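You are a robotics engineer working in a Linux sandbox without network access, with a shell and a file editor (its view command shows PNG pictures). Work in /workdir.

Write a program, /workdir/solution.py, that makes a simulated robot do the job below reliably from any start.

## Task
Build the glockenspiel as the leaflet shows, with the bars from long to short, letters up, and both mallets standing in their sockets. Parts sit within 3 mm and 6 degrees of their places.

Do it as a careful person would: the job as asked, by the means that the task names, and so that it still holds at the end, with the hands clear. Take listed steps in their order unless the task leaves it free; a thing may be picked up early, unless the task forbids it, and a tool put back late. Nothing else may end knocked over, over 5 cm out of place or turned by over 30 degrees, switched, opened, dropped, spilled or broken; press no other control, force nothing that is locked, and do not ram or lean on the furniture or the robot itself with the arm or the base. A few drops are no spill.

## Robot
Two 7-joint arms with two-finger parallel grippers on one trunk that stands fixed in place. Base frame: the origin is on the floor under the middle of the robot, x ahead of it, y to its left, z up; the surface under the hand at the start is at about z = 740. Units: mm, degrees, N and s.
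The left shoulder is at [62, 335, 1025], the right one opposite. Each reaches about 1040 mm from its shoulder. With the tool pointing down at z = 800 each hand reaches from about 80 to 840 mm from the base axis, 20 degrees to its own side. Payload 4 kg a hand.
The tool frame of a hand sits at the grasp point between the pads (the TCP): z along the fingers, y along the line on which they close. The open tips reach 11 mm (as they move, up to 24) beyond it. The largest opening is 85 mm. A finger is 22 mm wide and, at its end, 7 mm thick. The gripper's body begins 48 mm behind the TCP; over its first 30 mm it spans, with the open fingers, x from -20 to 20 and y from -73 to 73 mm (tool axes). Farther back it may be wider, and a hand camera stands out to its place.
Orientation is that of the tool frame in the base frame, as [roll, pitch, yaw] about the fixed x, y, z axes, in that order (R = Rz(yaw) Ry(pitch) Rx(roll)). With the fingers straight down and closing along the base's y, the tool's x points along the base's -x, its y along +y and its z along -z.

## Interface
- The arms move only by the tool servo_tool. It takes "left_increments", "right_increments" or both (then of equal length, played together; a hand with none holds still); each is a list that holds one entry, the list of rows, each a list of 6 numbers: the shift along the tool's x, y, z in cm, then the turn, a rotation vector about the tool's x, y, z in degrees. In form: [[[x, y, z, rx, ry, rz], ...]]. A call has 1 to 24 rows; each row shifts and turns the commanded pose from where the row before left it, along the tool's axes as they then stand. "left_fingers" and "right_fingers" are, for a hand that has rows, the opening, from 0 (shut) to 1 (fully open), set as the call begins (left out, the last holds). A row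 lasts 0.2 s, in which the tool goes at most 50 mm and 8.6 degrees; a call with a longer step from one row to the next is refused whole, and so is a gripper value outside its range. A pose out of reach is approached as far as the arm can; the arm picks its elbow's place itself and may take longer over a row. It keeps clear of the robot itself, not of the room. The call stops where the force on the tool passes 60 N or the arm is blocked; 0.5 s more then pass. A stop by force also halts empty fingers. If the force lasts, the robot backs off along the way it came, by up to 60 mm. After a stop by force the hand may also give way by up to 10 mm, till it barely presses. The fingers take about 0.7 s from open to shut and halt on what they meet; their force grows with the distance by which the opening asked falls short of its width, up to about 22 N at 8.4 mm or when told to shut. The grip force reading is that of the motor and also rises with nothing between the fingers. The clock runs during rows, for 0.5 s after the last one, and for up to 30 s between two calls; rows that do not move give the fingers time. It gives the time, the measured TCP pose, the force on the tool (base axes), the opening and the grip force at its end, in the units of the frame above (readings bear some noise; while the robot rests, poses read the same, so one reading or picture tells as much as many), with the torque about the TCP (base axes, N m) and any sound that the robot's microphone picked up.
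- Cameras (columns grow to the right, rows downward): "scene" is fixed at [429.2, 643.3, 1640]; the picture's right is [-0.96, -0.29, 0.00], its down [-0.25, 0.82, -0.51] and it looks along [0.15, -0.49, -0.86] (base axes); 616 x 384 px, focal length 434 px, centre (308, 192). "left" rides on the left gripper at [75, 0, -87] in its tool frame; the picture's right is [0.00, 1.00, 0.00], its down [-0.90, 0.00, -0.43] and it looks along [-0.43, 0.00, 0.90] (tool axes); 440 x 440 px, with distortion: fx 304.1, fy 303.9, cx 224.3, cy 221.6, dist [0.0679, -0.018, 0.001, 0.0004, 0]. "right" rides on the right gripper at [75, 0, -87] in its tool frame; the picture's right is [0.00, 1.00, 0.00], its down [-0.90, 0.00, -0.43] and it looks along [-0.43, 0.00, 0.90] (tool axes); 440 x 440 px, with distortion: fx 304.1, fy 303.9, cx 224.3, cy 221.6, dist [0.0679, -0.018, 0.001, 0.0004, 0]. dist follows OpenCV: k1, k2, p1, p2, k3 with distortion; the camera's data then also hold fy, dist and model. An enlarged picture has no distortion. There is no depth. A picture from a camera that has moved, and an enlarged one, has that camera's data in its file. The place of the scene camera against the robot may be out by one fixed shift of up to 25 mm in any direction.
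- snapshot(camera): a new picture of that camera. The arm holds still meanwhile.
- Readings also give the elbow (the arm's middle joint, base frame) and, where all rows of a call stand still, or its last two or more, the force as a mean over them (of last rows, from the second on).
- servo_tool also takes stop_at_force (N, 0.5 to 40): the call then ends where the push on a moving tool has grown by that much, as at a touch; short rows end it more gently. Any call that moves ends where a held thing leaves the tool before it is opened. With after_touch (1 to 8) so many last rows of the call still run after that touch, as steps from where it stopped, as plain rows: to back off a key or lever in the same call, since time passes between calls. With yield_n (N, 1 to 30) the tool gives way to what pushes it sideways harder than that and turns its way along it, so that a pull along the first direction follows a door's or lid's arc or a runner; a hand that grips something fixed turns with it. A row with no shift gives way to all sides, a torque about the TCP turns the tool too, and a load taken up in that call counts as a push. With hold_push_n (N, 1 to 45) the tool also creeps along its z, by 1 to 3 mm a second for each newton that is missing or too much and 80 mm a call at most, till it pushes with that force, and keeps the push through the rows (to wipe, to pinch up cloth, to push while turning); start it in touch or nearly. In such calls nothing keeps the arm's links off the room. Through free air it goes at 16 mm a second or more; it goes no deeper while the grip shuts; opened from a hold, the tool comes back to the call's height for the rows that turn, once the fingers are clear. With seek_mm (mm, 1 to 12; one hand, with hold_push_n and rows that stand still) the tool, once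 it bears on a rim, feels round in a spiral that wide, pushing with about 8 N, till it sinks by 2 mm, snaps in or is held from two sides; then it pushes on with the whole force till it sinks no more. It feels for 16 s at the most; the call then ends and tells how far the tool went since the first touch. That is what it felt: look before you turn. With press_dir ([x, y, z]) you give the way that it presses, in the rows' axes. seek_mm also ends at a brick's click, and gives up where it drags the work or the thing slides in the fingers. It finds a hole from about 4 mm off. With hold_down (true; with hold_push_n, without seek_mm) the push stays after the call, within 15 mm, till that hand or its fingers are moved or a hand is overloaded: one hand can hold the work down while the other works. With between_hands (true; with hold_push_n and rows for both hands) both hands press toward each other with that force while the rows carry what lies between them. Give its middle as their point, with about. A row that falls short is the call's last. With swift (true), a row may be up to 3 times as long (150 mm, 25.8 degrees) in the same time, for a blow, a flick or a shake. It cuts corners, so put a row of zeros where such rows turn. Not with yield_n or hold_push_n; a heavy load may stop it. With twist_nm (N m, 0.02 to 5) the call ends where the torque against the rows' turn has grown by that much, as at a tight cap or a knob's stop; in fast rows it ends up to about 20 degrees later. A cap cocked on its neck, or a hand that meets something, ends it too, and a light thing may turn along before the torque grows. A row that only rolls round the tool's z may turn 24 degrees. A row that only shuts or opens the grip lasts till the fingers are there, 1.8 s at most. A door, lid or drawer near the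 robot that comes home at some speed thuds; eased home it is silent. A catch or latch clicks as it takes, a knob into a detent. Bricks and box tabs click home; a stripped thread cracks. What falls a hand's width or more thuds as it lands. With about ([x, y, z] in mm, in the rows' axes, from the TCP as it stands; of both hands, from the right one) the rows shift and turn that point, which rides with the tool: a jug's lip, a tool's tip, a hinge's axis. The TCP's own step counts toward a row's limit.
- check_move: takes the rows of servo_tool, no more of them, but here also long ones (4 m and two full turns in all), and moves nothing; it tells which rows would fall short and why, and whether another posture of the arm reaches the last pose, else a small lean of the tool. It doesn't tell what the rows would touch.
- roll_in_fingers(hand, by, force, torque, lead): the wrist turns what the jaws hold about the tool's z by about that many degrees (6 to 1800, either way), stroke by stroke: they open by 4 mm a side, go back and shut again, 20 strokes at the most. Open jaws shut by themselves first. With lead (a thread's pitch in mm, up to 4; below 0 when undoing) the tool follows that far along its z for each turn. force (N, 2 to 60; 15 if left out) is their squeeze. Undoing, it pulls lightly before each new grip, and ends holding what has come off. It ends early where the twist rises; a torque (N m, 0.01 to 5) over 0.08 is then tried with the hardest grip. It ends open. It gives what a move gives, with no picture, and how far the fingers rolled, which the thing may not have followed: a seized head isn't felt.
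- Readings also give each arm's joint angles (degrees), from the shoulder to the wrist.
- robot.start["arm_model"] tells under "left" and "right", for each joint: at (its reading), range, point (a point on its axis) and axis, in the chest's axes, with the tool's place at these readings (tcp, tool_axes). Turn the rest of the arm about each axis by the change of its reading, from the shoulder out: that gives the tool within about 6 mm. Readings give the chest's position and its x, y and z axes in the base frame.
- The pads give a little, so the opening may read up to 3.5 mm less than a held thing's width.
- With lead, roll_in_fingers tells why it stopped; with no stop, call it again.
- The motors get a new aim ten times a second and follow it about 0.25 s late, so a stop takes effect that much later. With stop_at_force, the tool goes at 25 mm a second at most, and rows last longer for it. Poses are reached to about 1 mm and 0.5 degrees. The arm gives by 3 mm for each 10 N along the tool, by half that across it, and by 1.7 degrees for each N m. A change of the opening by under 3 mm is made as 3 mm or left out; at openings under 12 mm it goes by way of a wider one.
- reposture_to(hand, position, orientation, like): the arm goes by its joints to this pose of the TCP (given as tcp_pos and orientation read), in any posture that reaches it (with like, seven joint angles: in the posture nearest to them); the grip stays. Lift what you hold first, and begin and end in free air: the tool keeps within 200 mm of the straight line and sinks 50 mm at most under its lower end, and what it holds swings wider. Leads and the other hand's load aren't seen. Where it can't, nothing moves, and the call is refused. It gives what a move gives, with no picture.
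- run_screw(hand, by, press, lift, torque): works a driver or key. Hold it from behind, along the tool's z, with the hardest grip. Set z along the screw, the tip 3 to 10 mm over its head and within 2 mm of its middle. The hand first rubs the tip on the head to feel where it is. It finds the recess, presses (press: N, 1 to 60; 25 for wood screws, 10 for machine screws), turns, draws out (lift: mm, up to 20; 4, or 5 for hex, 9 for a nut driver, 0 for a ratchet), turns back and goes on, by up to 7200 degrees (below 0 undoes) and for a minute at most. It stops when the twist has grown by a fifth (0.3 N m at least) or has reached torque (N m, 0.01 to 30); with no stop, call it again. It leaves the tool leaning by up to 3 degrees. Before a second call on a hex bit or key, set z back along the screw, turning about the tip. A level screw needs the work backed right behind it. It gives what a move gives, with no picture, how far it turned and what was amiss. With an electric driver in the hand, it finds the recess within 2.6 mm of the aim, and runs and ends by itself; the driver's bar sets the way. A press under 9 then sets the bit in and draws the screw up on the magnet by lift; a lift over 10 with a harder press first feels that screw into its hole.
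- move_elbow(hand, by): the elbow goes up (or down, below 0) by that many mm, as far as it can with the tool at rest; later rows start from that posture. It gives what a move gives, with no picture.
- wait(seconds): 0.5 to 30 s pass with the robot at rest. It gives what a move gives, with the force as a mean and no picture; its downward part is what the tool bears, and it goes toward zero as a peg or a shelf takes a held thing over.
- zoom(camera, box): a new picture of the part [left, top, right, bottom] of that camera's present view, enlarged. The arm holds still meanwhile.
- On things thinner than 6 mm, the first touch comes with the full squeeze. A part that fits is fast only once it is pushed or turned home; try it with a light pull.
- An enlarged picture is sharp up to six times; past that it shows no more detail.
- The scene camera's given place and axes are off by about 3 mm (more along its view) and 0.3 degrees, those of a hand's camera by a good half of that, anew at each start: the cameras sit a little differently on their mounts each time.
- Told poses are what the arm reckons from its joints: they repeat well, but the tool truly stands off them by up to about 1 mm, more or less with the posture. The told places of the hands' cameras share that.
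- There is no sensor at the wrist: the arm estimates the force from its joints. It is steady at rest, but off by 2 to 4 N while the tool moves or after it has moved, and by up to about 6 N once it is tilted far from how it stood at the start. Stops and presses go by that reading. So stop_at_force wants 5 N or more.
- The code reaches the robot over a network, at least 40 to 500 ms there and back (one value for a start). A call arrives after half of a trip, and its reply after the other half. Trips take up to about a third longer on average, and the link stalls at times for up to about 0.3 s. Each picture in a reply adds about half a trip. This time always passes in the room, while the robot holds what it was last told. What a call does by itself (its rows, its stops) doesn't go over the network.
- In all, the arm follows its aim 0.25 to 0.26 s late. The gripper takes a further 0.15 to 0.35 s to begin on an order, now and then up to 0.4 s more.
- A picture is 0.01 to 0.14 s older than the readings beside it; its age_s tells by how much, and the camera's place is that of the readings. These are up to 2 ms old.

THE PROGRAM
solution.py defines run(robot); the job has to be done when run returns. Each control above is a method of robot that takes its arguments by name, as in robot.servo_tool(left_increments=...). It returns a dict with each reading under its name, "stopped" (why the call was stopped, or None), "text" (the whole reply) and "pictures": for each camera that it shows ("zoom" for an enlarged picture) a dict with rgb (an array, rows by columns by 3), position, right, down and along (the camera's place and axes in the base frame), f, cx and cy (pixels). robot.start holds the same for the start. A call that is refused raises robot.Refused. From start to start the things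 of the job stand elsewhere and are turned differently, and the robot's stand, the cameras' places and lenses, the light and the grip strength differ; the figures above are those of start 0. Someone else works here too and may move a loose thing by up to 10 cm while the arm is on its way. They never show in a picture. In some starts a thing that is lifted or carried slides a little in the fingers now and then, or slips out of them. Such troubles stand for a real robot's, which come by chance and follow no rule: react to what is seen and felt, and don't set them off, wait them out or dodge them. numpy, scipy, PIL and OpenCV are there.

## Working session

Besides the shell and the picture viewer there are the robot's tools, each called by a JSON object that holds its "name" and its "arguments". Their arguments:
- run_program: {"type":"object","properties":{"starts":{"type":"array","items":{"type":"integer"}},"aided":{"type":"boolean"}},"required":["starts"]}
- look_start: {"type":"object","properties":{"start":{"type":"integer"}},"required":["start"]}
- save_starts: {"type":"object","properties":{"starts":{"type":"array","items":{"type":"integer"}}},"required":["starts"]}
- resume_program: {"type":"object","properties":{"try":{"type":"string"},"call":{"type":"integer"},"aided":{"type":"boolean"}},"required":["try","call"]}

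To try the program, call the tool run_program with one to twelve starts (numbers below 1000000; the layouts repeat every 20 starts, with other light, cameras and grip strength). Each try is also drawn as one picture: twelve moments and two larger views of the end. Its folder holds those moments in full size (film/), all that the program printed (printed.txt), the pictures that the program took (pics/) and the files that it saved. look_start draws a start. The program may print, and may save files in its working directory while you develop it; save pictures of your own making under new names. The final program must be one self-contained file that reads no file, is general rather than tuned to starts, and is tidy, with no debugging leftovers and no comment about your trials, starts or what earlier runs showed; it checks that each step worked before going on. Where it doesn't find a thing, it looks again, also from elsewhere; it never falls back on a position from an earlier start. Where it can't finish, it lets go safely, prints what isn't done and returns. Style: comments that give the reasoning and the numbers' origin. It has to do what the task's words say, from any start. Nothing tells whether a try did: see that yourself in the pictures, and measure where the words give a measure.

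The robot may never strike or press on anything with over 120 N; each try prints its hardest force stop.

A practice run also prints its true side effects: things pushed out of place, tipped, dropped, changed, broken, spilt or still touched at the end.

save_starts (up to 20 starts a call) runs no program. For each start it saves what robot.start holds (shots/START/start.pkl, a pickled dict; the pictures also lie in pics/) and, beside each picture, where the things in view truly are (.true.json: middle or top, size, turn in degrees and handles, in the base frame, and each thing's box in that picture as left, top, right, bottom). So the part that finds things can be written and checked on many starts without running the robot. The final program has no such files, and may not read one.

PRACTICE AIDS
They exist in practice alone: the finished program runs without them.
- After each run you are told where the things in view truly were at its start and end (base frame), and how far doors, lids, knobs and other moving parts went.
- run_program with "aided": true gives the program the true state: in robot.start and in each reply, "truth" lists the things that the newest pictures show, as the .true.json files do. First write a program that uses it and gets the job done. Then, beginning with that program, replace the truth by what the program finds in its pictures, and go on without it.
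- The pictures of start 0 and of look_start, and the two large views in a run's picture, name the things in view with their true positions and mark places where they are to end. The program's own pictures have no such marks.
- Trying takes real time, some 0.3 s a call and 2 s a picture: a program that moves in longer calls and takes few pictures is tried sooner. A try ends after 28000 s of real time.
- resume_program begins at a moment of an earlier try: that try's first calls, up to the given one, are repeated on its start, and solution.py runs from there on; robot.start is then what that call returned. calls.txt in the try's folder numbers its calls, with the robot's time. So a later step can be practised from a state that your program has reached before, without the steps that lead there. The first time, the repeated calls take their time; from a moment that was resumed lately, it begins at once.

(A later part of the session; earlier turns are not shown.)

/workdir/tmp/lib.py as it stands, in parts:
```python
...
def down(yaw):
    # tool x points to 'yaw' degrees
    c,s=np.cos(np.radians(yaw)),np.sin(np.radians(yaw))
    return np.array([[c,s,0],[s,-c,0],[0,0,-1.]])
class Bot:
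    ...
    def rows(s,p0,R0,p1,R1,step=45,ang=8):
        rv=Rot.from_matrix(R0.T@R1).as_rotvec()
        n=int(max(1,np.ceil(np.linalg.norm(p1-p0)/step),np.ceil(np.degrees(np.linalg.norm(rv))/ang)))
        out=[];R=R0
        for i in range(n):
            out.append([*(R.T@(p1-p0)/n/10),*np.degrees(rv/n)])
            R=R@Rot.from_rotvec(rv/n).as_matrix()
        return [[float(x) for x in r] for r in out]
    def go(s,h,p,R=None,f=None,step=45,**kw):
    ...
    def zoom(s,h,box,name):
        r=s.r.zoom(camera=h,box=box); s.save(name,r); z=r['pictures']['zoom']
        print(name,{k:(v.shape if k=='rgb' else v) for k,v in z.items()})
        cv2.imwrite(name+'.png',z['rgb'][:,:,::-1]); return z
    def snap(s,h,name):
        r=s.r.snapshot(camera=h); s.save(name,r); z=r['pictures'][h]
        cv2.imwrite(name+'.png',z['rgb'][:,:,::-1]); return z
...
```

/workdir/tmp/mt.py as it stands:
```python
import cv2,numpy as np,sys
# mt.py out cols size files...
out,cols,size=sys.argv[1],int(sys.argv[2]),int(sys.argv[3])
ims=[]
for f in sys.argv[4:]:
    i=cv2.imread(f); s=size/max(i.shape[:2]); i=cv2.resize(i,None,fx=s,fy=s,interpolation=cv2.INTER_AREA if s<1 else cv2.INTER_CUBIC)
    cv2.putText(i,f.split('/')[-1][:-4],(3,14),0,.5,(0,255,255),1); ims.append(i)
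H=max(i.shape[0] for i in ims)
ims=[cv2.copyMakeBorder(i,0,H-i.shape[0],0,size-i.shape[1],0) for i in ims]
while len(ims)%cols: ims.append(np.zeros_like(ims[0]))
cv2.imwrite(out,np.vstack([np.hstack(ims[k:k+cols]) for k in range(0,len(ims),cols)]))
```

View /workdir/tmp/a.png

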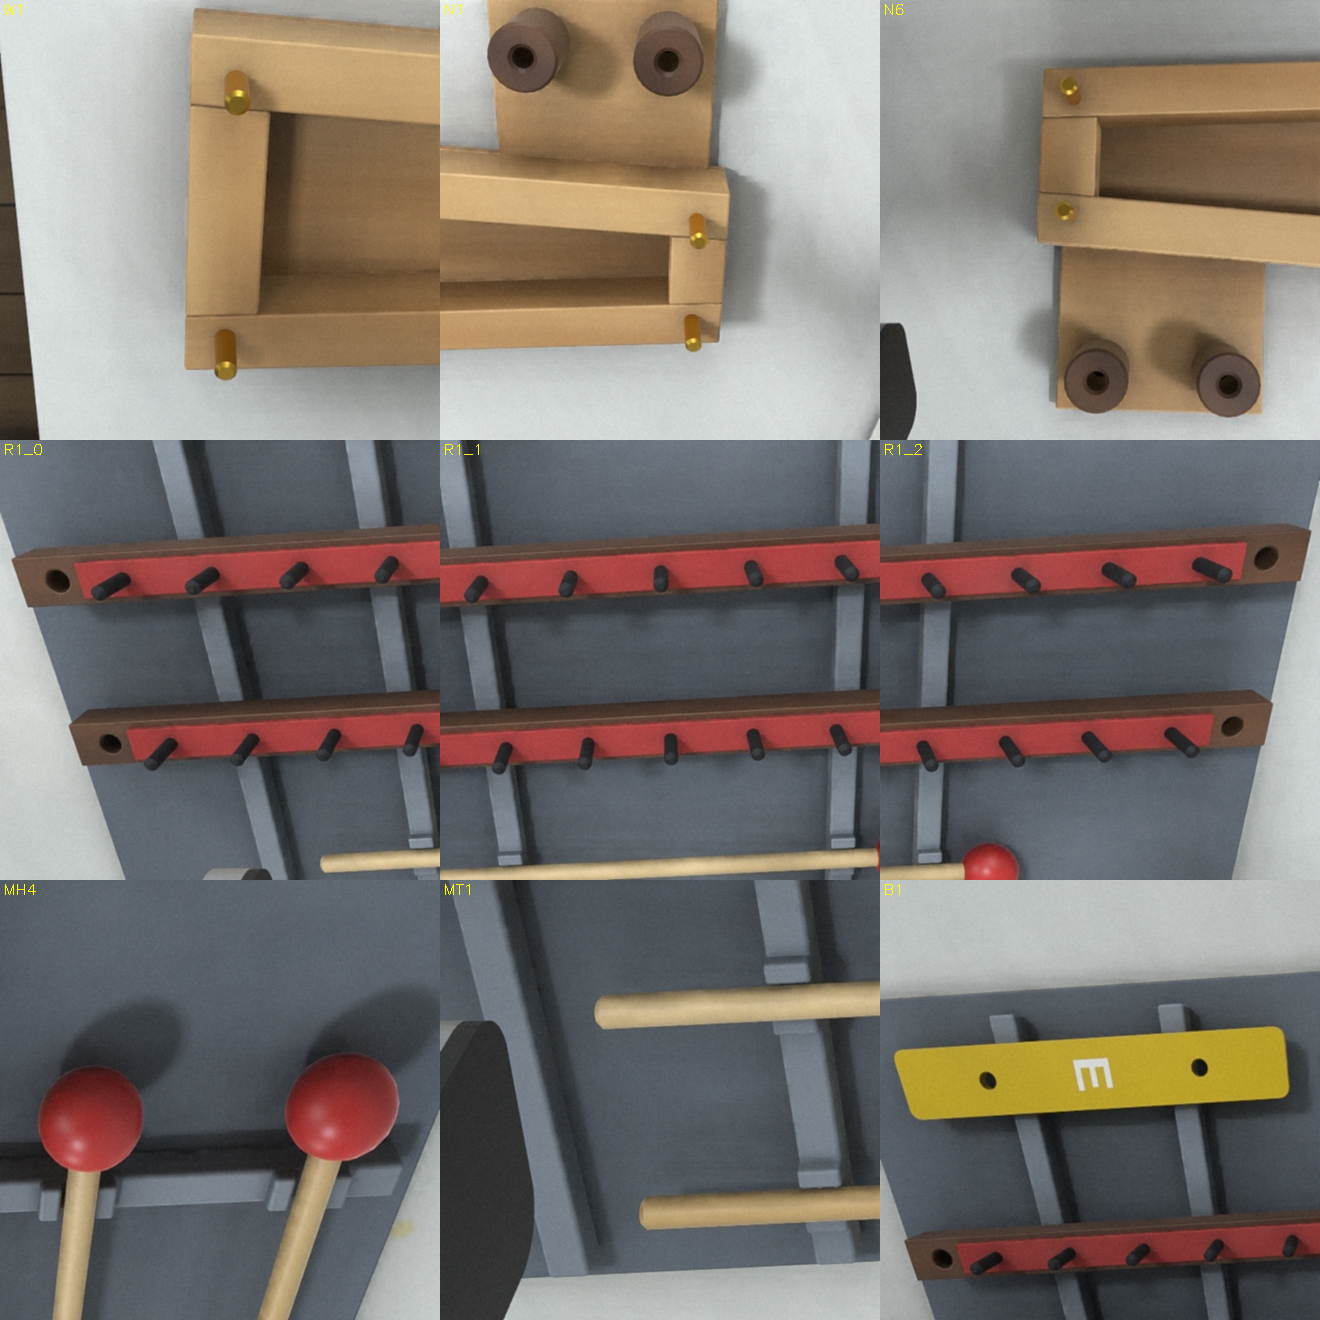

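```bash
cd /workdir; cat > tmp/geo.py <<'E'
import pickle,numpy as np,cv2
def load(f):
    r=pickle.load(open(f,'rb')); p=r['pictures']; return p['zoom'] if 'zoom' in p else list(p.values())[0]
def ray(p,u,v):
    d=p['right']*(u-p['cx'])/p['f']+p['down']*(v-p['cy'])/p['f']+p['along']; return d/np.linalg.norm(d)
def onz(p,u,v,z):
    d=ray(p,u,v); return p['position']+d*(z-p['position'][2])/d[2]
def proj(p,X):
    q=np.asarray(X)-p['position']; z=q@p['along']; return np.stack([p['cx']+p['f']*(q@p['right'])/z,p['cy']+p['f']*(q@p['down'])/z],-1)
def rect(p,c,z,w,h,res):
    xs=c[0]+(np.arange(int(w/res))-w/res/2)*res; ys=c[1]-(np.arange(int(h/res))-h/res/2)*res
    X,Y=np.meshgrid(xs,ys); uv=proj(p,np.stack([X,Y,np.full_like(X,z)],-1)).astype(np.float32)
    return cv2.remap(p['rgb'],uv[...,0],uv[...,1],cv2.INTER_CUBIC)
def tri(obs):
    A=np.zeros((3,3));b=np.zeros(3)
    for p,u,v in obs:
        d=ray(p,u,v);M=np.eye(3)-np.outer(d,d);A+=M;b+=M@p['position']
    X=np.linalg.solve(A,b); return X,[np.round(proj(p,X)-[u,v],1) for p,u,v in obs]
E
d=runs/004_start12; python3 tmp/mt.py tmp/a.png 3 440 $d/W0.png $d/W3.png $d/W4.png $d/N0.png $d/N3.png $d/N5.png; python3 -c "
import sys; sys.path.insert(0,'tmp')
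from geo import *
L=lambda n:load('runs/004_start12/'+n+'.pkl')
p=L('W1')
print('W1 corners',[np.round(onz(p,u,v,772),1) for u,v in [(193,35),(186,368),(191,104),(269,112),(259,313),(187,316),(237,72+6),(225,330+6)]])
print('W1 tops',[np.round(onz(p,u,v,784),1) for u,v in [(237,101),(226,369)]])
X,r=tri([(L('N1'),698-440,239),(L('N6'),1065-880,212)]);print(X,r)
X,r=tri([(L('N1'),693-440,341),(L('N6'),1068-880,87)]);print(X,r)
X,r=tri([(L('N1'),521-440,56),(L('N6'),1228-880,384)]);print(X,r)
X,r=tri([(L('N1'),668-440,61),(L('N6'),1097-880,381)]);print(X,r)
X,r=tri([(L('N1'),669-440,302),(L('N6'),1097-880,118)]);print(X,r)
X,r=tri([(L('N1'),718-440,341),(L('N6'),1045-880,70)]);print(X,r)
X,r=tri([(L('N1'),670-440,236),(L('N6'),1095-880,196)]);print(X,r)
"
```

```text
W1 corners [array([349.6, -28.6, 772. ]), array([ 346.9, -122.9,  772. ]), array([349. , -45.7, 772. ]), array([368.1, -47.7, 772. ]), array([ 366.9, -104.9,  772. ]), array([ 347.3, -105.9,  772. ]), array([360.1, -39.1, 772. ]), array([ 357.7, -112.3,  772. ])]
W1 tops [array([359.9, -40.9, 784. ]), array([ 357.9, -114.9,  784. ])]
[642.00477492 -62.65791264 789.9276506 ] [array([-1.5, -0.3]), array([-1.5, -0.2])]
[ 641.29779346 -104.26841969  787.62776896] [array([-0.7, -0.1]), array([-0.7, -0.1])]
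[588.10282227  -5.8149696  778.66400557] [array([-0.4, -0.1]), array([-0.3, -0.1])]
[632.2879327   -7.17580725 779.99321425] [array([-2.1, -0.3]), array([-1.9, -0.3])]
[632.79358727 -97.06526107 773.10390187] [array([-1. , -0.2]), array([-1. , -0.2])]
[ 651.23846129 -114.1225411   773.59480283] [array([-1.2, -0.2]), array([-1.3, -0.2])]
[633.24984461 -69.42221384 774.08140717] [array([-0.9, -0.1]), array([-0.8, -0.1])]
```

View /workdir/tmp/a.png

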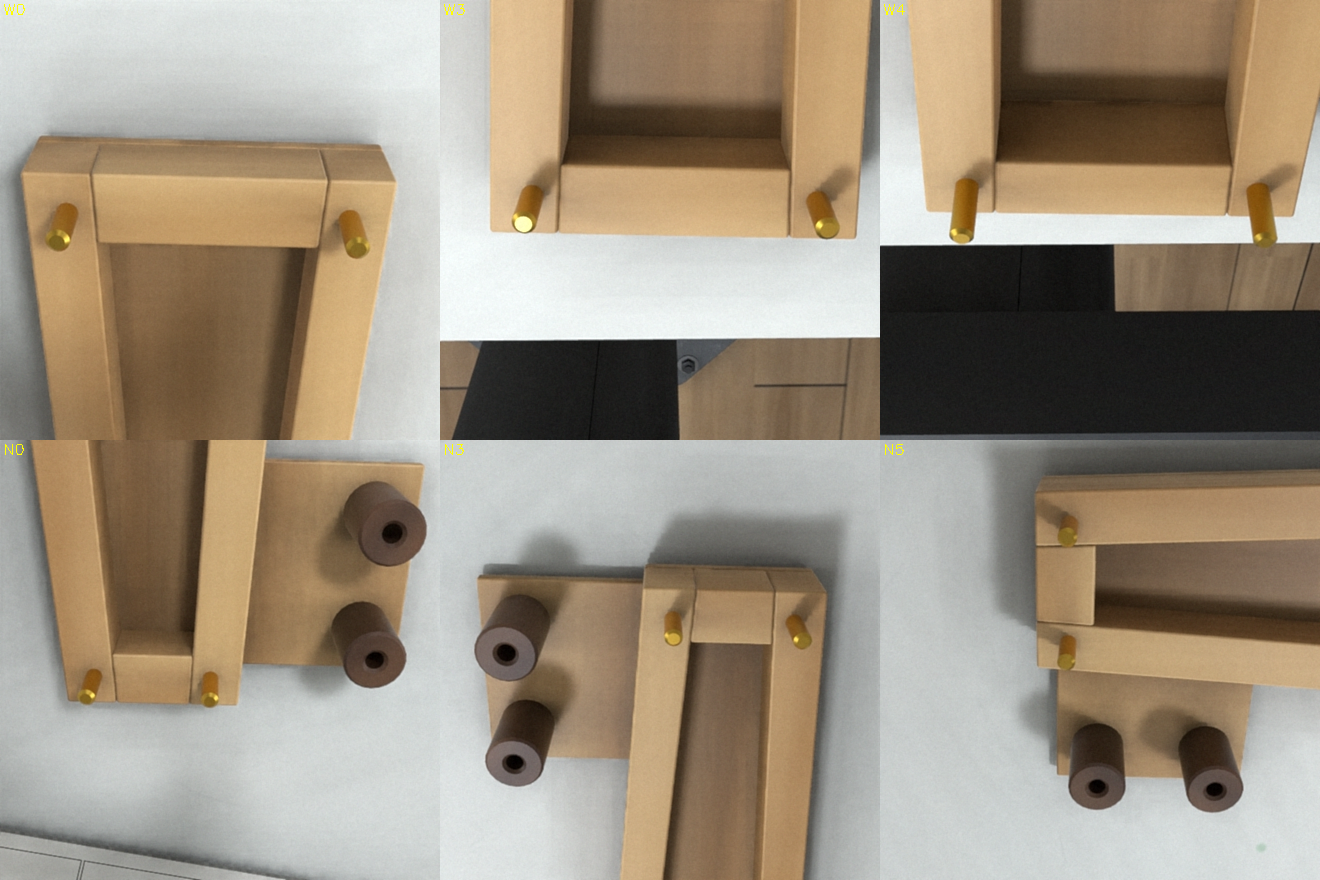

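```bash
cd /workdir; cat > tmp/fitgeo.py <<'E'
import sys; sys.path.insert(0,'tmp')
from geo import *
from scipy.optimize import least_squares
from scipy.spatial.transform import Rotation as Rot
from scipy.ndimage import map_coordinates, gaussian_filter
def seg(a,b,n):
    a=np.array(a,float);b=np.array(b,float);t=(np.arange(n)+.5)[:,None]/n
    return a+(b-a)*t,np.tile((b-a)/np.linalg.norm(b-a),(n,1))
def circ(c,r,n,a0=0,a1=2*np.pi):
    t=a0+(a1-a0)*(np.arange(n)+.5)/n
    return np.array(c,float)+r*np.stack([np.cos(t),np.sin(t),0*t],1),np.stack([-np.sin(t),np.cos(t),0*t],1)
def cyl(a,b,r,eye,n):
    a=np.array(a,float);b=np.array(b,float);s=np.cross(b-a,eye-a);s*=r/np.linalg.norm(s)
    return [seg(a+s,b+s,n),seg(a-s,b-s,n)]
def Rz(a): return Rot.from_euler('z',a,degrees=True).as_matrix()
class Fit:
    def __init__(s,files,P,model,groups):
        s.pics=[load(f) for f in files]; s.P=dict(P); s.model=model; s.files=files; s.groups=groups
        for g in set(groups):
            for k in 'xyzabc': s.P['v%s%s'%(g,k)]=0.
        for k in 'xyzabc': s.P.setdefault('cam'+k,0.)
        for p in s.pics: p['lab']=gaussian_filter(cv2.cvtColor(p['rgb'].astype(np.float32)/255,cv2.COLOR_RGB2LAB),(.8,.8,0))
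    def cam(s,i,P):
        p=s.pics[i];g=s.groups[i];C=np.stack([p['right'],p['down'],p['along']],1)
        pos=p['position']+C@[P['cam'+k] for k in 'xyz']+[P['v%s%s'%(g,k)] for k in 'xyz']
        C=C@Rot.from_rotvec([P['cam'+k]+P['v%s%s'%(g,k)] for k in 'abc'],degrees=True).as_matrix()
        return dict(p,position=pos,right=C[:,0],down=C[:,1],along=C[:,2])
    def pts(s,i,P):
        p=s.cam(i,P);E=s.model(P,p['position']);X=np.vstack([e[0] for e in E]);T=np.vstack([e[1] for e in E])
        return proj(p,X),proj(p,X+.1*T)
    def run(s,free,ranges,prior={}):
        free=free+[k for k in s.P if k[0]=='v' or k.startswith('cam')]
        for rg in ranges:
            M=[]
            for i,p in enumerate(s.pics):
                u,u2=s.pts(i,s.P);t=u2-u;n=np.stack([-t[:,1],t[:,0]],1);n/=np.linalg.norm(n,axis=1)[:,None]+1e-9
                k=np.arange(-rg-.5,rg+.51,.25);S=u[:,None]+n[:,None]*k[None,:,None]
                V=np.stack([map_coordinates(p['lab'][...,c],[S[...,1],S[...,0]],order=1) for c in range(3)],-1)
                G=np.linalg.norm(V[:,4:]-V[:,:-4],axis=2);kk=k[2:-2];j=(G*np.exp(-.5*(kk/rg)**2)).argmax(1)
                ok=(S.min((1,2))>1)&(S.max((1,2))<438)&(G.max(1)>1.5)&(j>0)&(j<len(kk)-1)
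                M.append((ok,u+n*kk[j][:,None],n))
            def res(x):
                P=dict(s.P,**dict(zip(free,x)));out=[]
                for i,(ok,q,n) in enumerate(M): out.append((((s.pts(i,P)[0]-q)*n).sum(1))[ok])
                sig=lambda k:(.5 if k[-1] in 'xyz' else .05) if k[0]=='v' else (2 if k[-1] in 'xyz' else .2)
                return np.concatenate(out+[[P[k]/sig(k)*.5 for k in free if k[0]=='v' or k.startswith('cam')]])
            r=least_squares(res,[s.P[k] for k in free],loss='cauchy',f_scale=max(.5,rg/4),max_nfev=8)
            s.P.update(zip(free,r.x))
        print('median res',np.median(abs(r.fun)),len(r.fun));print({k:round(float(v),2) for k,v in s.P.items() if k[0]!='v'})
        print({g:[round(float(s.P['v%s%s'%(g,k)]),2) for k in 'xyz'] for g in sorted(set(s.groups))})
    def draw(s,idx,out):
        ims=[]
        for i in idx:
            im=s.pics[i]['rgb'][:,:,::-1].copy()
            for u in s.pts(i,s.P)[0]:
                if 0<u[0]<439 and 0<u[1]<439: im[int(round(u[1])),int(round(u[0]))]=(0,255,0)
            ims.append(im)
        cv2.imwrite(out,np.hstack(ims))
def place(f,key=''):
    def m(P,eye):
        R=Rz(P[key+'yaw']);o=np.array([P[key+'x'],P[key+'y'],P[key+'z']])
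        return [(X@R.T+o,T@R.T) for X,T in f(P,R.T@(eye-o))]
    return m
E
cat > tmp/fit1.py <<'E'
from fitgeo import *
def frame(P,eye):
    E=[];y=lambda x:P['y0']-P['sl']/100*x;h=P['h'];w=P['w']/2;L=P['L'];Li=P['Li']
    for s in(1,-1):
        E+=[seg([-L+2,s*(y(-L+2)+w),h],[L-2,s*(y(L-2)+w),h],120),seg([-Li+2,s*(y(-Li+2)-w),h],[Li-2,s*(y(Li-2)-w),h],100)]
        E+=[seg([s*L,-y(s*L)+w,h],[s*L,y(s*L)-w,h],20),seg([s*Li,-y(s*Li)+w+1,h],[s*Li,y(s*Li)-w-1,h],20)]
        for e in(1,-1):
            x=e*P['dx'];E+=cyl([x,s*y(x),h+3],[x,s*y(x),h+11],P['dr'],eye,8)
            a=np.arctan2(s*y(x)-eye[1],x-eye[0]);E+=[circ([x,s*y(x),P['dh']],P['dr'],8,a-1,a+1)]
        c=[P['sx']+s*P['sd'],P['sy'],P['sh']];E+=[circ(c,P['sr'],30),circ(c,P['hr'],16)]
    return E
N=[(a,k) for a in 'WN' for k in range(7)]
F=Fit(['runs/004_start12/%s%d.pkl'%n for n in N],dict(x=499.5,y=-80,z=740,yaw=-1.3,y0=29,sl=5.52,h=33,w=17,L=151,Li=133,dx=142,dr=3,dh=46,sx=109,sd=22,sy=77,sh=39,sr=11,hr=4.5),place(frame),['%s%d'%n for n in N])
F.run(['x','y','yaw','h','sx','sy','sh'],[12,9,6])
F.run([k for k in F.P if k!='z' and k[0]!='v' and k[:3]!='cam'],[6,4,3,2,2])
F.draw([0,8,10],'tmp/a.png')
E
cd /workdir; time PYTHONPATH=tmp python3 tmp/fit1.py
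```

```text
Traceback (most recent call last):
  File "/workdir/tmp/fit1.py", line 1, in <module>
    from fitgeo import *
  File "/workdir/tmp/fitgeo.py", line 2, in <module>
    from geo import *
  File "/workdir/tmp/geo.py", line 1, in <module>
    import pickle,numpy as np,cv2
ModuleNotFoundError: No module named 'cv2'

real	0m0.138s
user	0m0.159s
sys	0m0.026s
```

View /workdir/tmp/a.png

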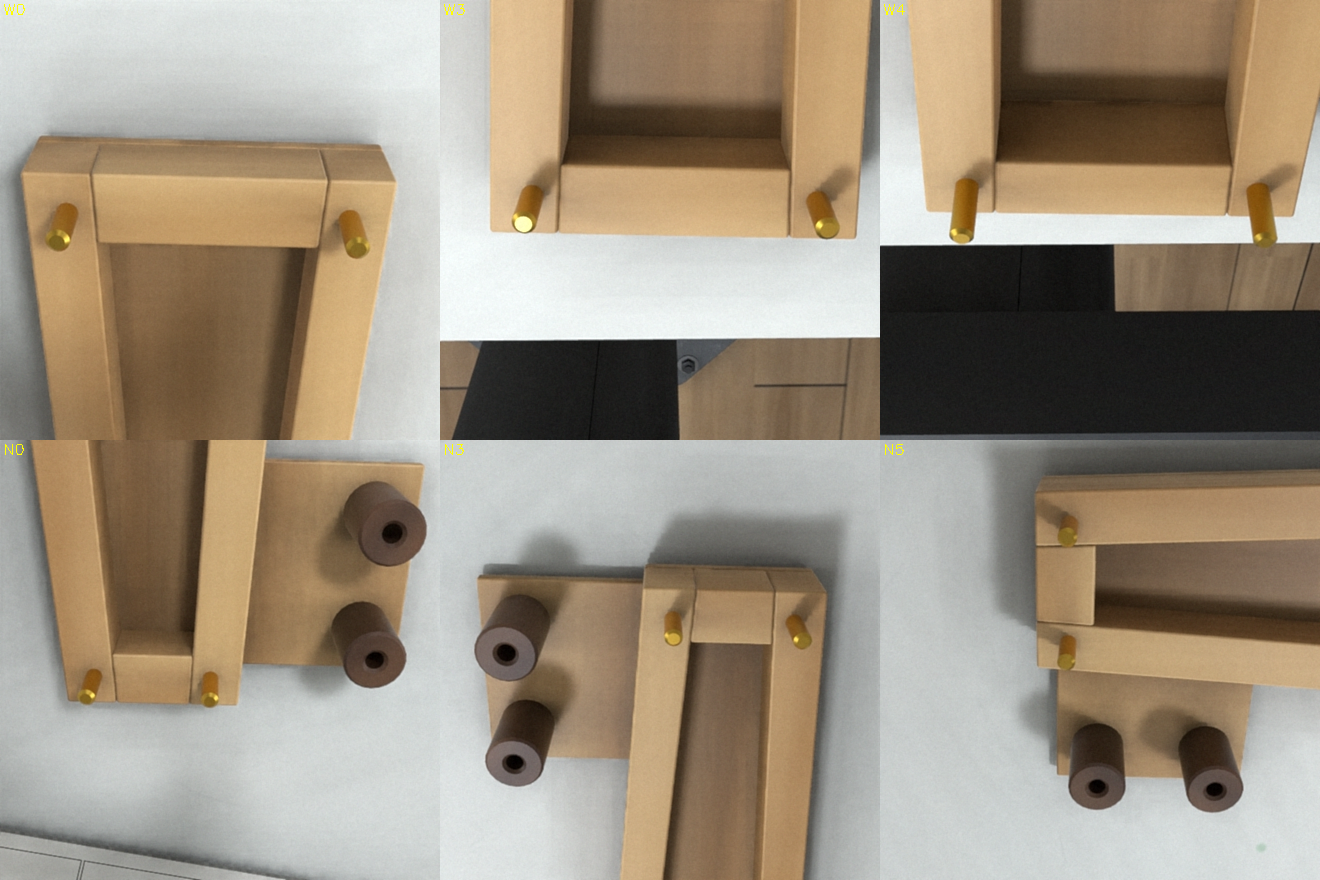

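```bash
cd /workdir; echo $PYTHONPATH; time python3 tmp/fit1.py
```

```text
median res 0.7726078269445364 3586
{'x': 499.44, 'y': -77.21, 'z': 740.0, 'yaw': -0.34, 'y0': 29.0, 'sl': 5.52, 'h': 35.1, 'w': 17.0, 'L': 151.0, 'Li': 133.0, 'dx': 142.0, 'dr': 3.0, 'dh': 46.0, 'sx': 108.11, 'sd': 22.0, 'sy': 73.78, 'sh': 40.31, 'sr': 11.0, 'hr': 4.5, 'camx': -3.97, 'camy': 1.9, 'camz': 7.3, 'cama': 0.23, 'camb': 0.8, 'camc': -1.36}
{'N0': [-11.78, -0.23, -4.22], 'N1': [-0.0, -5.01, 10.66], 'N2': [0.32, -6.36, -2.53], 'N3': [-2.51, -1.44, -1.54], 'N4': [1.29, 1.78, -1.41], 'N5': [1.86, -1.98, -8.67], 'N6': [-0.64, -22.2, 0.78], 'W0': [0.17, 0.29, 0.93], 'W1': [-0.02, -0.08, 1.04], 'W2': [-1.33, 1.19, 0.31], 'W3': [0.51, -1.24, -0.1], 'W4': [-1.95, 1.17, 0.6], 'W5': [-8.1, -0.52, 0.26], 'W6': [-14.14, 10.52, -2.31]}
median res 0.24578275087732293 3529
{'x': 500.5, 'y': -80.04, 'z': 740.0, 'yaw': -1.57, 'y0': 30.66, 'sl': 5.61, 'h': 33.42, 'w': 17.5, 'L': 152.5, 'Li': 132.94, 'dx': 141.52, 'dr': 2.78, 'dh': 47.07, 'sx': 107.61, 'sd': 22.24, 'sy': 77.19, 'sh': 41.11, 'sr': 10.23, 'hr': 4.08, 'camx': -0.71, 'camy': -0.11, 'camz': -2.16, 'cama': -0.23, 'camb': 0.18, 'camc': -0.08}
{'N0': [-0.13, 1.17, -0.59], 'N1': [1.82, -0.08, 0.24], 'N2': [0.02, -1.95, -0.34], 'N3': [-0.01, -1.21, -0.18], 'N4': [-0.42, 0.38, 0.36], 'N5': [-0.25, 0.12, 0.07], 'N6': [0.33, -0.89, -0.05], 'W0': [0.0, -0.24, 0.31], 'W1': [0.25, 0.31, 0.14], 'W2': [-0.42, -0.33, 0.02], 'W3': [0.3, 0.1, -0.14], 'W4': [0.07, 0.0, -1.05], 'W5': [0.01, -0.11, 0.54], 'W6': [-3.47, 22.86, -6.26]}
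real	0m47.685s
user	0m53.051s
sys	0m0.238s
```

```bash
cd /workdir; python3 - <<'E'
s=open('tmp/fitgeo.py').read()
a=s.index("            def res(x):"); b=s.index("        print('median res'")
s=s[:a]+'''            sig=lambda k:(.4 if k[-1] in 'xyz' else .04) if k[0]=='v' else ((2 if k[-1] in 'xyz' else .2) if k.startswith('cam') else 100)
            def res(P,i): ok,q,n=M[i]; return (((s.pts(i,P)[0]-q)*n).sum(1))[ok]
            J=[];r=[]
            for i in range(len(M)):
                r0=res(s.P,i);Ji=np.zeros((len(r0),len(free)))
                for j,k in enumerate(free):
                    if k[0]=='v' and k[1:-1]!=s.groups[i]: continue
                    Ji[:,j]=(res(dict(s.P,**{k:s.P[k]+.01}),i)-r0)/.01
                J.append(Ji);r.append(r0)
            J=np.vstack(J);r=np.concatenate(r);d=np.zeros(len(free));Wp=np.array([1/sig(k)**2 for k in free]);x0=np.array([s.P[k] if sig(k)<50 else 0 for k in free])
            for it in range(15):
                c=max(.5,rg/4);w=1/(1+((r+J@d)/c)**2)/(3*c)**2
                d=-np.linalg.solve(J.T@(w[:,None]*J)+np.diag(Wp),J.T@(w*r)+Wp*x0)
            for k,x in zip(free,d): s.P[k]+=x
'''+s[b:].replace('r.fun','r')
open('tmp/fitgeo.py','w').write(s)
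s=open('tmp/fit1.py').read()
s=s.replace("x=499.5,y=-80,z=740,yaw=-1.3,y0=29,sl=5.52,h=33,w=17,L=151,Li=133,dx=142,dr=3,dh=46,sx=109,sd=22,sy=77,sh=39,sr=11,hr=4.5","x=500.5,y=-80,z=740,yaw=-1.6,y0=30,sl=5.52,h=33,w=17.5,L=152.5,Li=133,dx=142,dr=2.8,dh=46.5,sx=108,sd=22,sy=77,sh=41,sr=10.3,hr=4.1").replace('[12,9,6]','[8,6,6]').replace('[0,8,10]','[6,8,10]')
open('tmp/fit1.py','w').write(s)
E
time python3 tmp/fit1.py
```

```text
median res 0.7499999933757228 3593
{'x': 500.38, 'y': -80.25, 'z': 740.0, 'yaw': -1.66, 'y0': 30.0, 'sl': 5.52, 'h': 32.06, 'w': 17.5, 'L': 152.5, 'Li': 133.0, 'dx': 142.0, 'dr': 2.8, 'dh': 46.5, 'sx': 107.91, 'sd': 22.0, 'sy': 76.01, 'sh': 38.95, 'sr': 10.3, 'hr': 4.1, 'camx': -0.28, 'camy': -0.82, 'camz': 2.71, 'cama': -0.14, 'camb': 0.08, 'camc': -0.08}
{'N0': [0.06, 0.38, -0.04], 'N1': [0.02, -0.09, 0.03], 'N2': [-0.02, 0.28, -0.12], 'N3': [-0.19, -0.14, -0.0], 'N4': [0.8, -0.12, -0.27], 'N5': [-0.1, -0.13, -0.03], 'N6': [0.41, -0.33, -0.09], 'W0': [0.26, -0.16, 0.12], 'W1': [0.0, -0.28, 0.16], 'W2': [-0.39, 0.34, -0.05], 'W3': [-0.13, 0.07, -0.02], 'W4': [-0.42, -0.01, 0.32], 'W5': [-0.23, 0.34, 0.21], 'W6': [-0.06, -0.15, 0.07]}
median res 0.2499999982332602 3456
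{'x': 500.51, 'y': -80.56, 'z': 740.0, 'yaw': -1.74, 'y0': 30.86, 'sl': 5.63, 'h': 30.55, 'w': 17.6, 'L': 152.65, 'Li': 132.95, 'dx': 141.55, 'dr': 2.78, 'dh': 44.31, 'sx': 107.36, 'sd': 22.37, 'sy': 77.85, 'sh': 37.89, 'sr': 10.32, 'hr': 4.08, 'camx': -0.32, 'camy': -1.36, 'camz': -0.99, 'cama': -0.2, 'camb': 0.09, 'camc': 0.07}
{'N0': [-0.09, 0.41, -0.17], 'N1': [-0.01, 0.05, -0.16], 'N2': [0.02, -0.05, -0.09], 'N3': [-0.07, -0.08, 0.05], 'N4': [0.15, 0.04, 0.22], 'N5': [-0.23, -0.35, 0.02], 'N6': [0.27, -0.06, -0.14], 'W0': [0.12, -0.21, 0.2], 'W1': [0.19, 0.01, 0.11], 'W2': [-0.31, 0.06, -0.09], 'W3': [0.06, 0.08, -0.13], 'W4': [-0.14, -0.03, -0.04], 'W5': [-0.04, 0.11, 0.27], 'W6': [0.09, 0.01, -0.06]}
real	0m3.119s
user	0m4.265s
sys	0m0.056s
```

View /workdir/tmp/a.png

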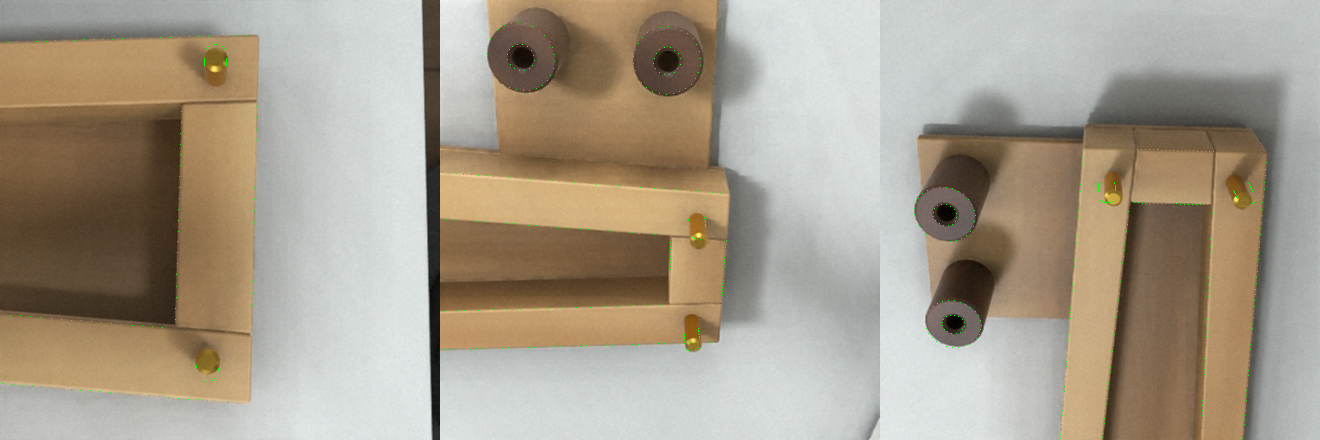

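```bash
cd /workdir; cat >> tmp/fit1.py <<'E'
R=Rz(F.P['yaw']);o=np.array([F.P['x'],F.P['y'],740])
def T(obs):
    X,r=tri([(F.cam(i,F.P),u,v) for i,u,v in obs]);print(np.round(R.T@(X-o),2),r)
T([(0,59,241),(1,226,369),(3,827-440,228),(4,1265-880,237)])
T([(0,357,248),(1,237,101),(3,525-440,223),(4,962-880,235)])
T([(7,87,696-440),(8,693-440,341),(10,802-440,639-440),(12,1067-880,537-440),(13,1068-880,87)])
T([(7,211,699-440),(8,698-440,239),(10,673-440,637-440),(12,1066-880,661-440),(13,1065-880,212)])
E
python3 tmp/fit1.py | tail -4
cat > tmp/fit2.py <<'E'
from fitgeo import *
def rail(P,eye):
    E=[];h=P['h'];L=P['L'];w=P['w']/2;fw=P['fw']/2;fL=P['fL'];fh=P['fh']
    for s in(1,-1):
        E+=[seg([-fL+1,s*fw,fh],[fL-1,s*fw,fh],100),seg([s*fL,-fw+1,fh],[s*fL,fw-1,fh],10),seg([s*L,-w+1,h],[s*L,w-1,h],10),circ([s*P['hx'],0,h],P['hr'],24)]
        E+=[seg([s*(fL+2),w*e,h],[s*(L-1),w*e,h],8) for e in(1,-1)]
        E+=[seg([-L,s*w,0],[L,s*w,0],30)] if s*eye[1]>15 else [seg([-L,s*w,h],[L,s*w,h],30)]
    for k in range(-5,6):
        x=k*P['p'];E+=cyl([x,0,fh+1],[x,0,P['ph']-2],P['pr'],eye,6)
        a=np.arctan2(-eye[1],x-eye[0]);E+=[circ([x,0,P['ph']],P['pr'],5,a-1,a+1),circ([x,0,fh],P['pr'],5,a+np.pi-1,a+np.pi+1)]
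    return E
def bar(P,eye):
    E=[]
    for s in(1,-1):
        E+=[seg([-55,s*P['bw']/2,0],[55,s*P['bw']/2,0],30),seg([s*P['bL']/2,-6,0],[s*P['bL']/2,6,0],10),circ([s*P['bh'],0,0],P['br'],24)]
    return E
def mal(P,eye):
    E=cyl([5,0,0],[150,0,0],P['mr'],eye,40);c=np.array([P['mh'],0,0.]);d=(c-eye)/np.linalg.norm(c-eye);a=np.cross(d,[1,0,0]);a/=np.linalg.norm(a);b=np.cross(d,a)
    X,T=circ([0,0,0],P['mR'],40);B=np.stack([a,b,d]);E.append((c+X@B,T@B))
    t=np.linspace(-.6,.6,8);E.append((np.stack([0*t,2.5*np.sin(t),2.5*np.cos(t)],1),np.stack([0*t,np.cos(t),-np.sin(t)],1)))
    return E
fs=[];gs=[]
for k in(0,1,3,4,5):
    for n in['R%d_0','R%d_1','R%d_2','B%d','MH%d','MT%d']: fs.append('runs/004_start12/'+n%k+'.pkl');gs.append('g%d_'%k)
P=dict(h=12,L=153,w=14,fw=11,fL=136,fh=14,hx=142,hr=3,p=25.04,ph=28.5,pr=2,bw=20,bL=120,bh=33.5,br=2.5,mr=3.5,mh=165.5,mR=9.5,camx=-.3,camy=-1.36,camz=-1,cama=-.2,camb=.09,camc=.07)
P.update({'1x':516,'1y':-313,'1z':754,'1yaw':3,'2x':519,'2y':-363,'2z':754,'2yaw':3,'3x':431,'3y':-265,'3z':758,'3yaw':3,'4x':431.6,'4y':-419.6,'4z':757,'4yaw':3,'5x':434.6,'5y':-464.6,'5z':757,'5yaw':3})
m=lambda P,e:place(rail,'1')(P,e)+place(rail,'2')(P,e)+place(bar,'3')(P,e)+place(mal,'4')(P,e)+place(mal,'5')(P,e)
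F=Fit(fs,P,m,gs)
F.run([k for k in P if k[0] in '12345'],[6,6,5,4])
F.run([k for k in P if k[:3]!='cam'],[5,4,3,3,2,2])
F.draw([6,9,22],'tmp/a.png')
E
python3 tmp/fit2.py | tail -3
```

```text
[-141.35  -36.78   46.45] [array([-1.2, -0.7]), array([0.1, 0.4]), array([-0.6, -1.7]), array([-1.,  1.])]
[-141.59   36.64   46.87] [array([-0.1, -0.9]), array([-0.1,  1.7]), array([-1.2, -1.1]), array([-0.5,  0.3])]
[141.82 -20.84  45.48] [array([ 0.2, -0.6]), array([-0.,  1.]), array([-1.1, -0.3]), array([-0.3, -0.2]), array([-0. , -0.3])]
[141.54  21.04  46.17] [array([-0.7, -0.5]), array([-0.3, -0.2]), array([-0.8, -0.2]), array([0.2, 0.6]), array([-0.9, -0.8])]
median res 0.24999999833904896 10539
{'h': 11.42, 'L': 150.86, 'w': 13.62, 'fw': 9.97, 'fL': 133.33, 'fh': 13.45, 'hx': 138.2, 'hr': 3.84, 'p': 24.25, 'ph': 27.18, 'pr': 1.86, 'bw': 20.03, 'bL': 118.94, 'bh': 32.75, 'br': 2.42, 'mr': 3.0, 'mh': 162.7, 'mR': 9.3, 'camx': -0.53, 'camy': -0.4, 'camz': 0.27, 'cama': -0.1, 'camb': 0.13, 'camc': -0.0, '1x': 516.13, '1y': -314.17, '1z': 756.27, '1yaw': 3.44, '2x': 519.12, '2y': -363.46, '2z': 756.19, '2yaw': 3.44, '3x': 432.08, '3y': -266.78, '3z': 759.95, '3yaw': 3.43, '4x': 433.78, '4y': -420.39, '4z': 758.92, '4yaw': 3.37, '5x': 436.48, '5y': -464.77, '5z': 758.81, '5yaw': 3.36}
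{'g0_': [0.03, 0.1, 0.15], 'g1_': [0.1, -0.05, 0.17], 'g3_': [-0.09, 0.02, 0.12], 'g4_': [-0.17, 0.08, -0.22], 'g5_': [0.12, -0.15, -0.22]}
```

View /workdir/tmp/a.png

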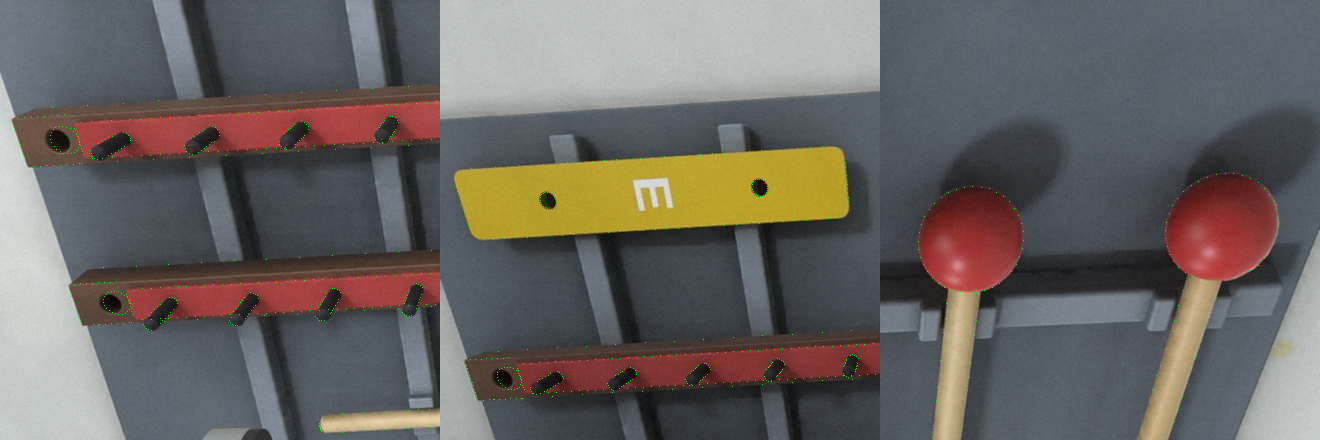

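```bash
cd /workdir; cat > tmp/fit3.py <<'E'
from fitgeo import *
src=open('tmp/fit2.py').read(); exec(src[:src.index('F=Fit(')])
def frame(P,eye):
    E=[];y=lambda x:P['y0']-P['sl']/100*x;h=P['H'];L=P['FL'];Li=P['Li']
    for s in(1,-1):
        wo=P['wo'];wi=P['wi']
        E+=[seg([-L+2,s*(y(-L+2)+wo),h],[L-2,s*(y(L-2)+wo),h],120),seg([-Li+2,s*(y(-Li+2)-wi),h],[Li-2,s*(y(Li-2)-wi),h],100)]
        E+=[seg([s*L,-y(s*L)+8,h],[s*L,y(s*L)-8,h],20),seg([s*Li,-y(s*Li)+8,h],[s*Li,y(s*Li)-8,h],20)]
        for e in(1,-1):
            x=e*P['dx'];yy=s*(P['dy']-P['sl']/100*x);E+=cyl([x,yy,h+3],[x,yy,h+11],P['dr'],eye,8)
            a=np.arctan2(yy-eye[1],x-eye[0]);E+=[circ([x,yy,P['dh']],P['dr'],8,a-1,a+1)]
        c=[P['sx']+s*P['sd'],P['sy'],P['sh']];E+=[circ(c,P['sr'],30),circ(c,P['Hr'],16),circ([c[0],c[1],c[2]-1],P['Hr2'],16)]
    return E
P.update(dict(x=500.5,y=-80.5,z=740,yaw=-1.74,y0=28.98,dy=28.98,sl=5.633,H=31.5,wo=10.8,wi=7,FL=152.7,Li=133,dx=141.5,dr=2.8,dh=46,sx=107.4,sd=22.4,sy=77.8,sh=38.5,sr=10.3,Hr=4.4,Hr2=3.4))
P.update(dict(h=12,L=152.8,w=13.8,fw=10,fL=135,fh=14,hx=141.72,hr=3.3,p=24.539,ph=28,pr=1.9,bw=20,bL=120,bh=33.12,br=2.45,mr=3,mh=165.5,mR=9.4,camx=-.5,camy=-.5,camz=0))
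P.update({'1x':516.1,'1y':-314.1,'1yaw':3.44,'2x':519.1,'2y':-363.9,'2yaw':3.44,'3x':431.2,'3y':-266.2,'3yaw':3.44,'4x':432.5,'4y':-421.4,'4yaw':3.4,'5x':435.2,'5y':-466.2,'5yaw':3.4})
N=['%s%d'%(a,k) for a in 'WN' for k in range(7)]
F=Fit(fs+['runs/004_start12/%s.pkl'%n for n in N],P,lambda P,e:m(P,e)+place(frame)(P,e),gs+[n+'_' for n in N])
F.run(['x','y','yaw']+[k for k in P if k[0] in '12345' and k[1]!='z'],[6,6,5,4])
F.run([k for k in P if k[:3]!='cam' and k not in('z','1z','2z','3z','y0','bL')],[4,3,3,2,2,2])
F.draw([6,30,40],'tmp/a.png')
E
python3 tmp/fit3.py | tail -3
```

```text
median res 0.24999999825263028 14702
{'h': 11.77, 'L': 152.28, 'w': 13.7, 'fw': 10.05, 'fL': 134.56, 'fh': 13.83, 'hx': 141.61, 'hr': 3.21, 'p': 24.47, 'ph': 27.66, 'pr': 1.88, 'bw': 20.22, 'bL': 120.0, 'bh': 33.05, 'br': 2.44, 'mr': 3.03, 'mh': 164.4, 'mR': 9.39, 'camx': -0.43, 'camy': -1.27, 'camz': -0.5, 'cama': -0.14, 'camb': 0.11, 'camc': 0.05, '1x': 516.02, '1y': -313.66, '1z': 754.0, '1yaw': 3.39, '2x': 519.0, '2y': -363.42, '2z': 754.0, '2yaw': 3.38, '3x': 431.26, '3y': -265.77, '3z': 758.0, '3yaw': 3.37, '4x': 432.62, '4y': -420.82, '4z': 756.95, '4yaw': 3.32, '5x': 435.29, '5y': -465.62, '5z': 756.87, '5yaw': 3.31, 'x': 500.52, 'y': -80.57, 'z': 740.0, 'yaw': -1.74, 'y0': 28.98, 'dy': 28.79, 'sl': 5.62, 'H': 30.26, 'wo': 10.64, 'wi': 6.94, 'FL': 152.64, 'Li': 132.95, 'dx': 141.63, 'dr': 2.88, 'dh': 46.73, 'sx': 107.5, 'sd': 22.34, 'sy': 77.53, 'sh': 37.88, 'sr': 10.27, 'Hr': 4.31, 'Hr2': 3.2}
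{'N0_': [-0.04, 0.43, -0.1], 'N1_': [-0.04, 0.07, -0.07], 'N2_': [0.03, -0.21, -0.11], 'N3_': [-0.18, -0.07, 0.05], 'N4_': [0.27, 0.02, 0.16], 'N5_': [-0.27, -0.35, 0.09], 'N6_': [0.28, 0.08, -0.3], 'W0_': [0.13, -0.23, 0.26], 'W1_': [0.14, -0.0, 0.2], 'W2_': [-0.28, -0.11, -0.22], 'W3_': [0.04, 0.1, -0.1], 'W4_': [-0.14, -0.04, -0.06], 'W5_': [-0.1, 0.13, 0.31], 'W6_': [0.16, 0.18, -0.12], 'g0_': [-0.12, 0.11, 0.06], 'g1_': [-0.06, -0.01, 0.07], 'g3_': [-0.2, 0.03, -0.01], 'g4_': [0.43, 0.05, -0.52], 'g5_': [-0.06, -0.18, -0.31]}
```

View /workdir/tmp/a.png

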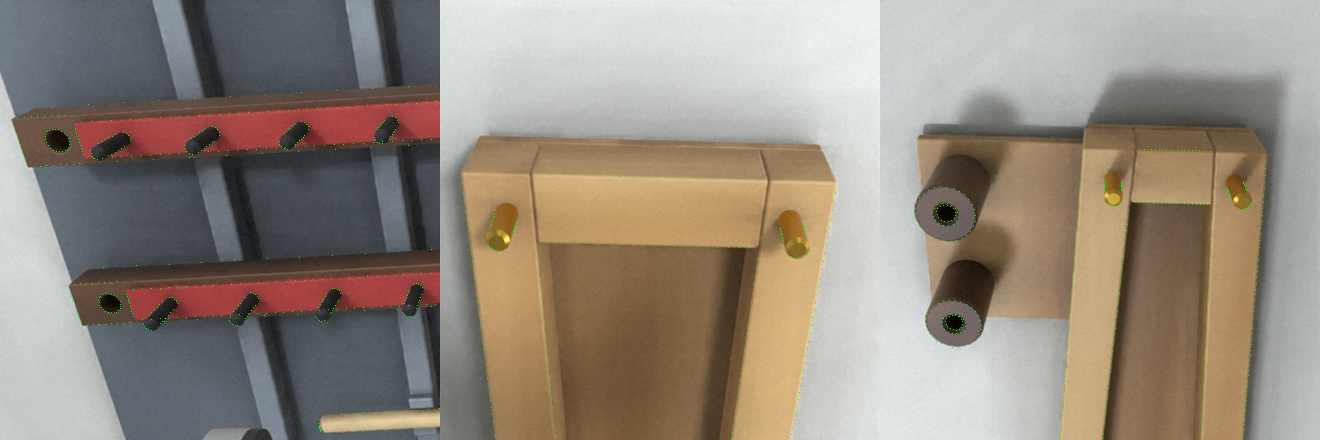

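```bash
cd /workdir
cat tmp/lib.py > solution.py; cat >> solution.py <<'E'
def run(robot):
    b=Bot(robot); h='right'
    def rd(tag=''):
        r=b.last; print(tag,r['t'],r[h+'_tcp_pos'],r[h+'_orientation'],r[h+'_contact_force'],r[h+'_width'],r[h+'_grip_force'],r['stopped'])
    def raw(rows,**k):
        b.last=robot.servo_tool(right_increments=[rows],**k); rd(str(rows[0]))
    c=robot.check_move(right_increments=[[[0,0,10,0,0,0],[-40,0,0,0,0,0],[40,0,0,0,0,-170]]]); print(c)
    b.go(h,[520,-180,850],down(0),f=0.24)
    b.last=robot.wait(seconds=1); rd('wait')
    raw([[0,0,0,0,0,0]]); raw([[0,0,0,0,0,0]])
    for i in range(4): raw([[0.02,0,0,0,0,0]])
    for i in range(4): raw([[-0.02,0,0,0,0,0]])
    for i in range(3): raw([[0,0.05,0,0,0,0]])
    for i in range(3): raw([[0,-0.05,0,0,0,0]])
    for i in range(3): raw([[0,0,0,0,0,.1]])
    for i in range(3): raw([[0,0,0,0,0,-.1]])
    for i in range(3): raw([[0,0,.5,0,0,0]])
    for i in range(3): raw([[0,0,-.5,0,0,0]])
    for i in range(4): b.go(h,[520,-180,840],down(0))
    for f in (0.24,0.5,0.05):
        b.go(h,[520,-180,780],down(0),f=f)
        raw([[0,0,.2,0,0,0]]*15,stop_at_force=5)
        if f==.24: print(b.last['text'])
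        b.last=robot.wait(seconds=1); rd('wait')
        b.go(h,[520,-180,790],down(0))
        b.snap(h,'fing%d'%(f*100))
    b.go(h,[431,-265,830],down(3.4),f=.45)
    b.go(h,[431,-265,830],down(3.4),f=.45)
    b.snap(h,'pre')
    b.go(h,[431,-265.5,774],down(3.4))
    b.go(h,[431,-265.5,774],down(3.4))
    raw([[0]*6],right_fingers=0)
    b.go(h,[431,-265,830]); rd()
    b.snap(h,'held')
    r=robot.zoom(camera=h,box=[0,0,440,440]); cv2.imwrite('full.png',r['pictures']['zoom']['rgb'][:,:,::-1]); print({k:v for k,v in r['pictures']['zoom'].items() if k!='rgb'})
    b.go(h,[500,-80,840],down(88)); b.snap(h,'held2')
E
```

```text
(no output)
```

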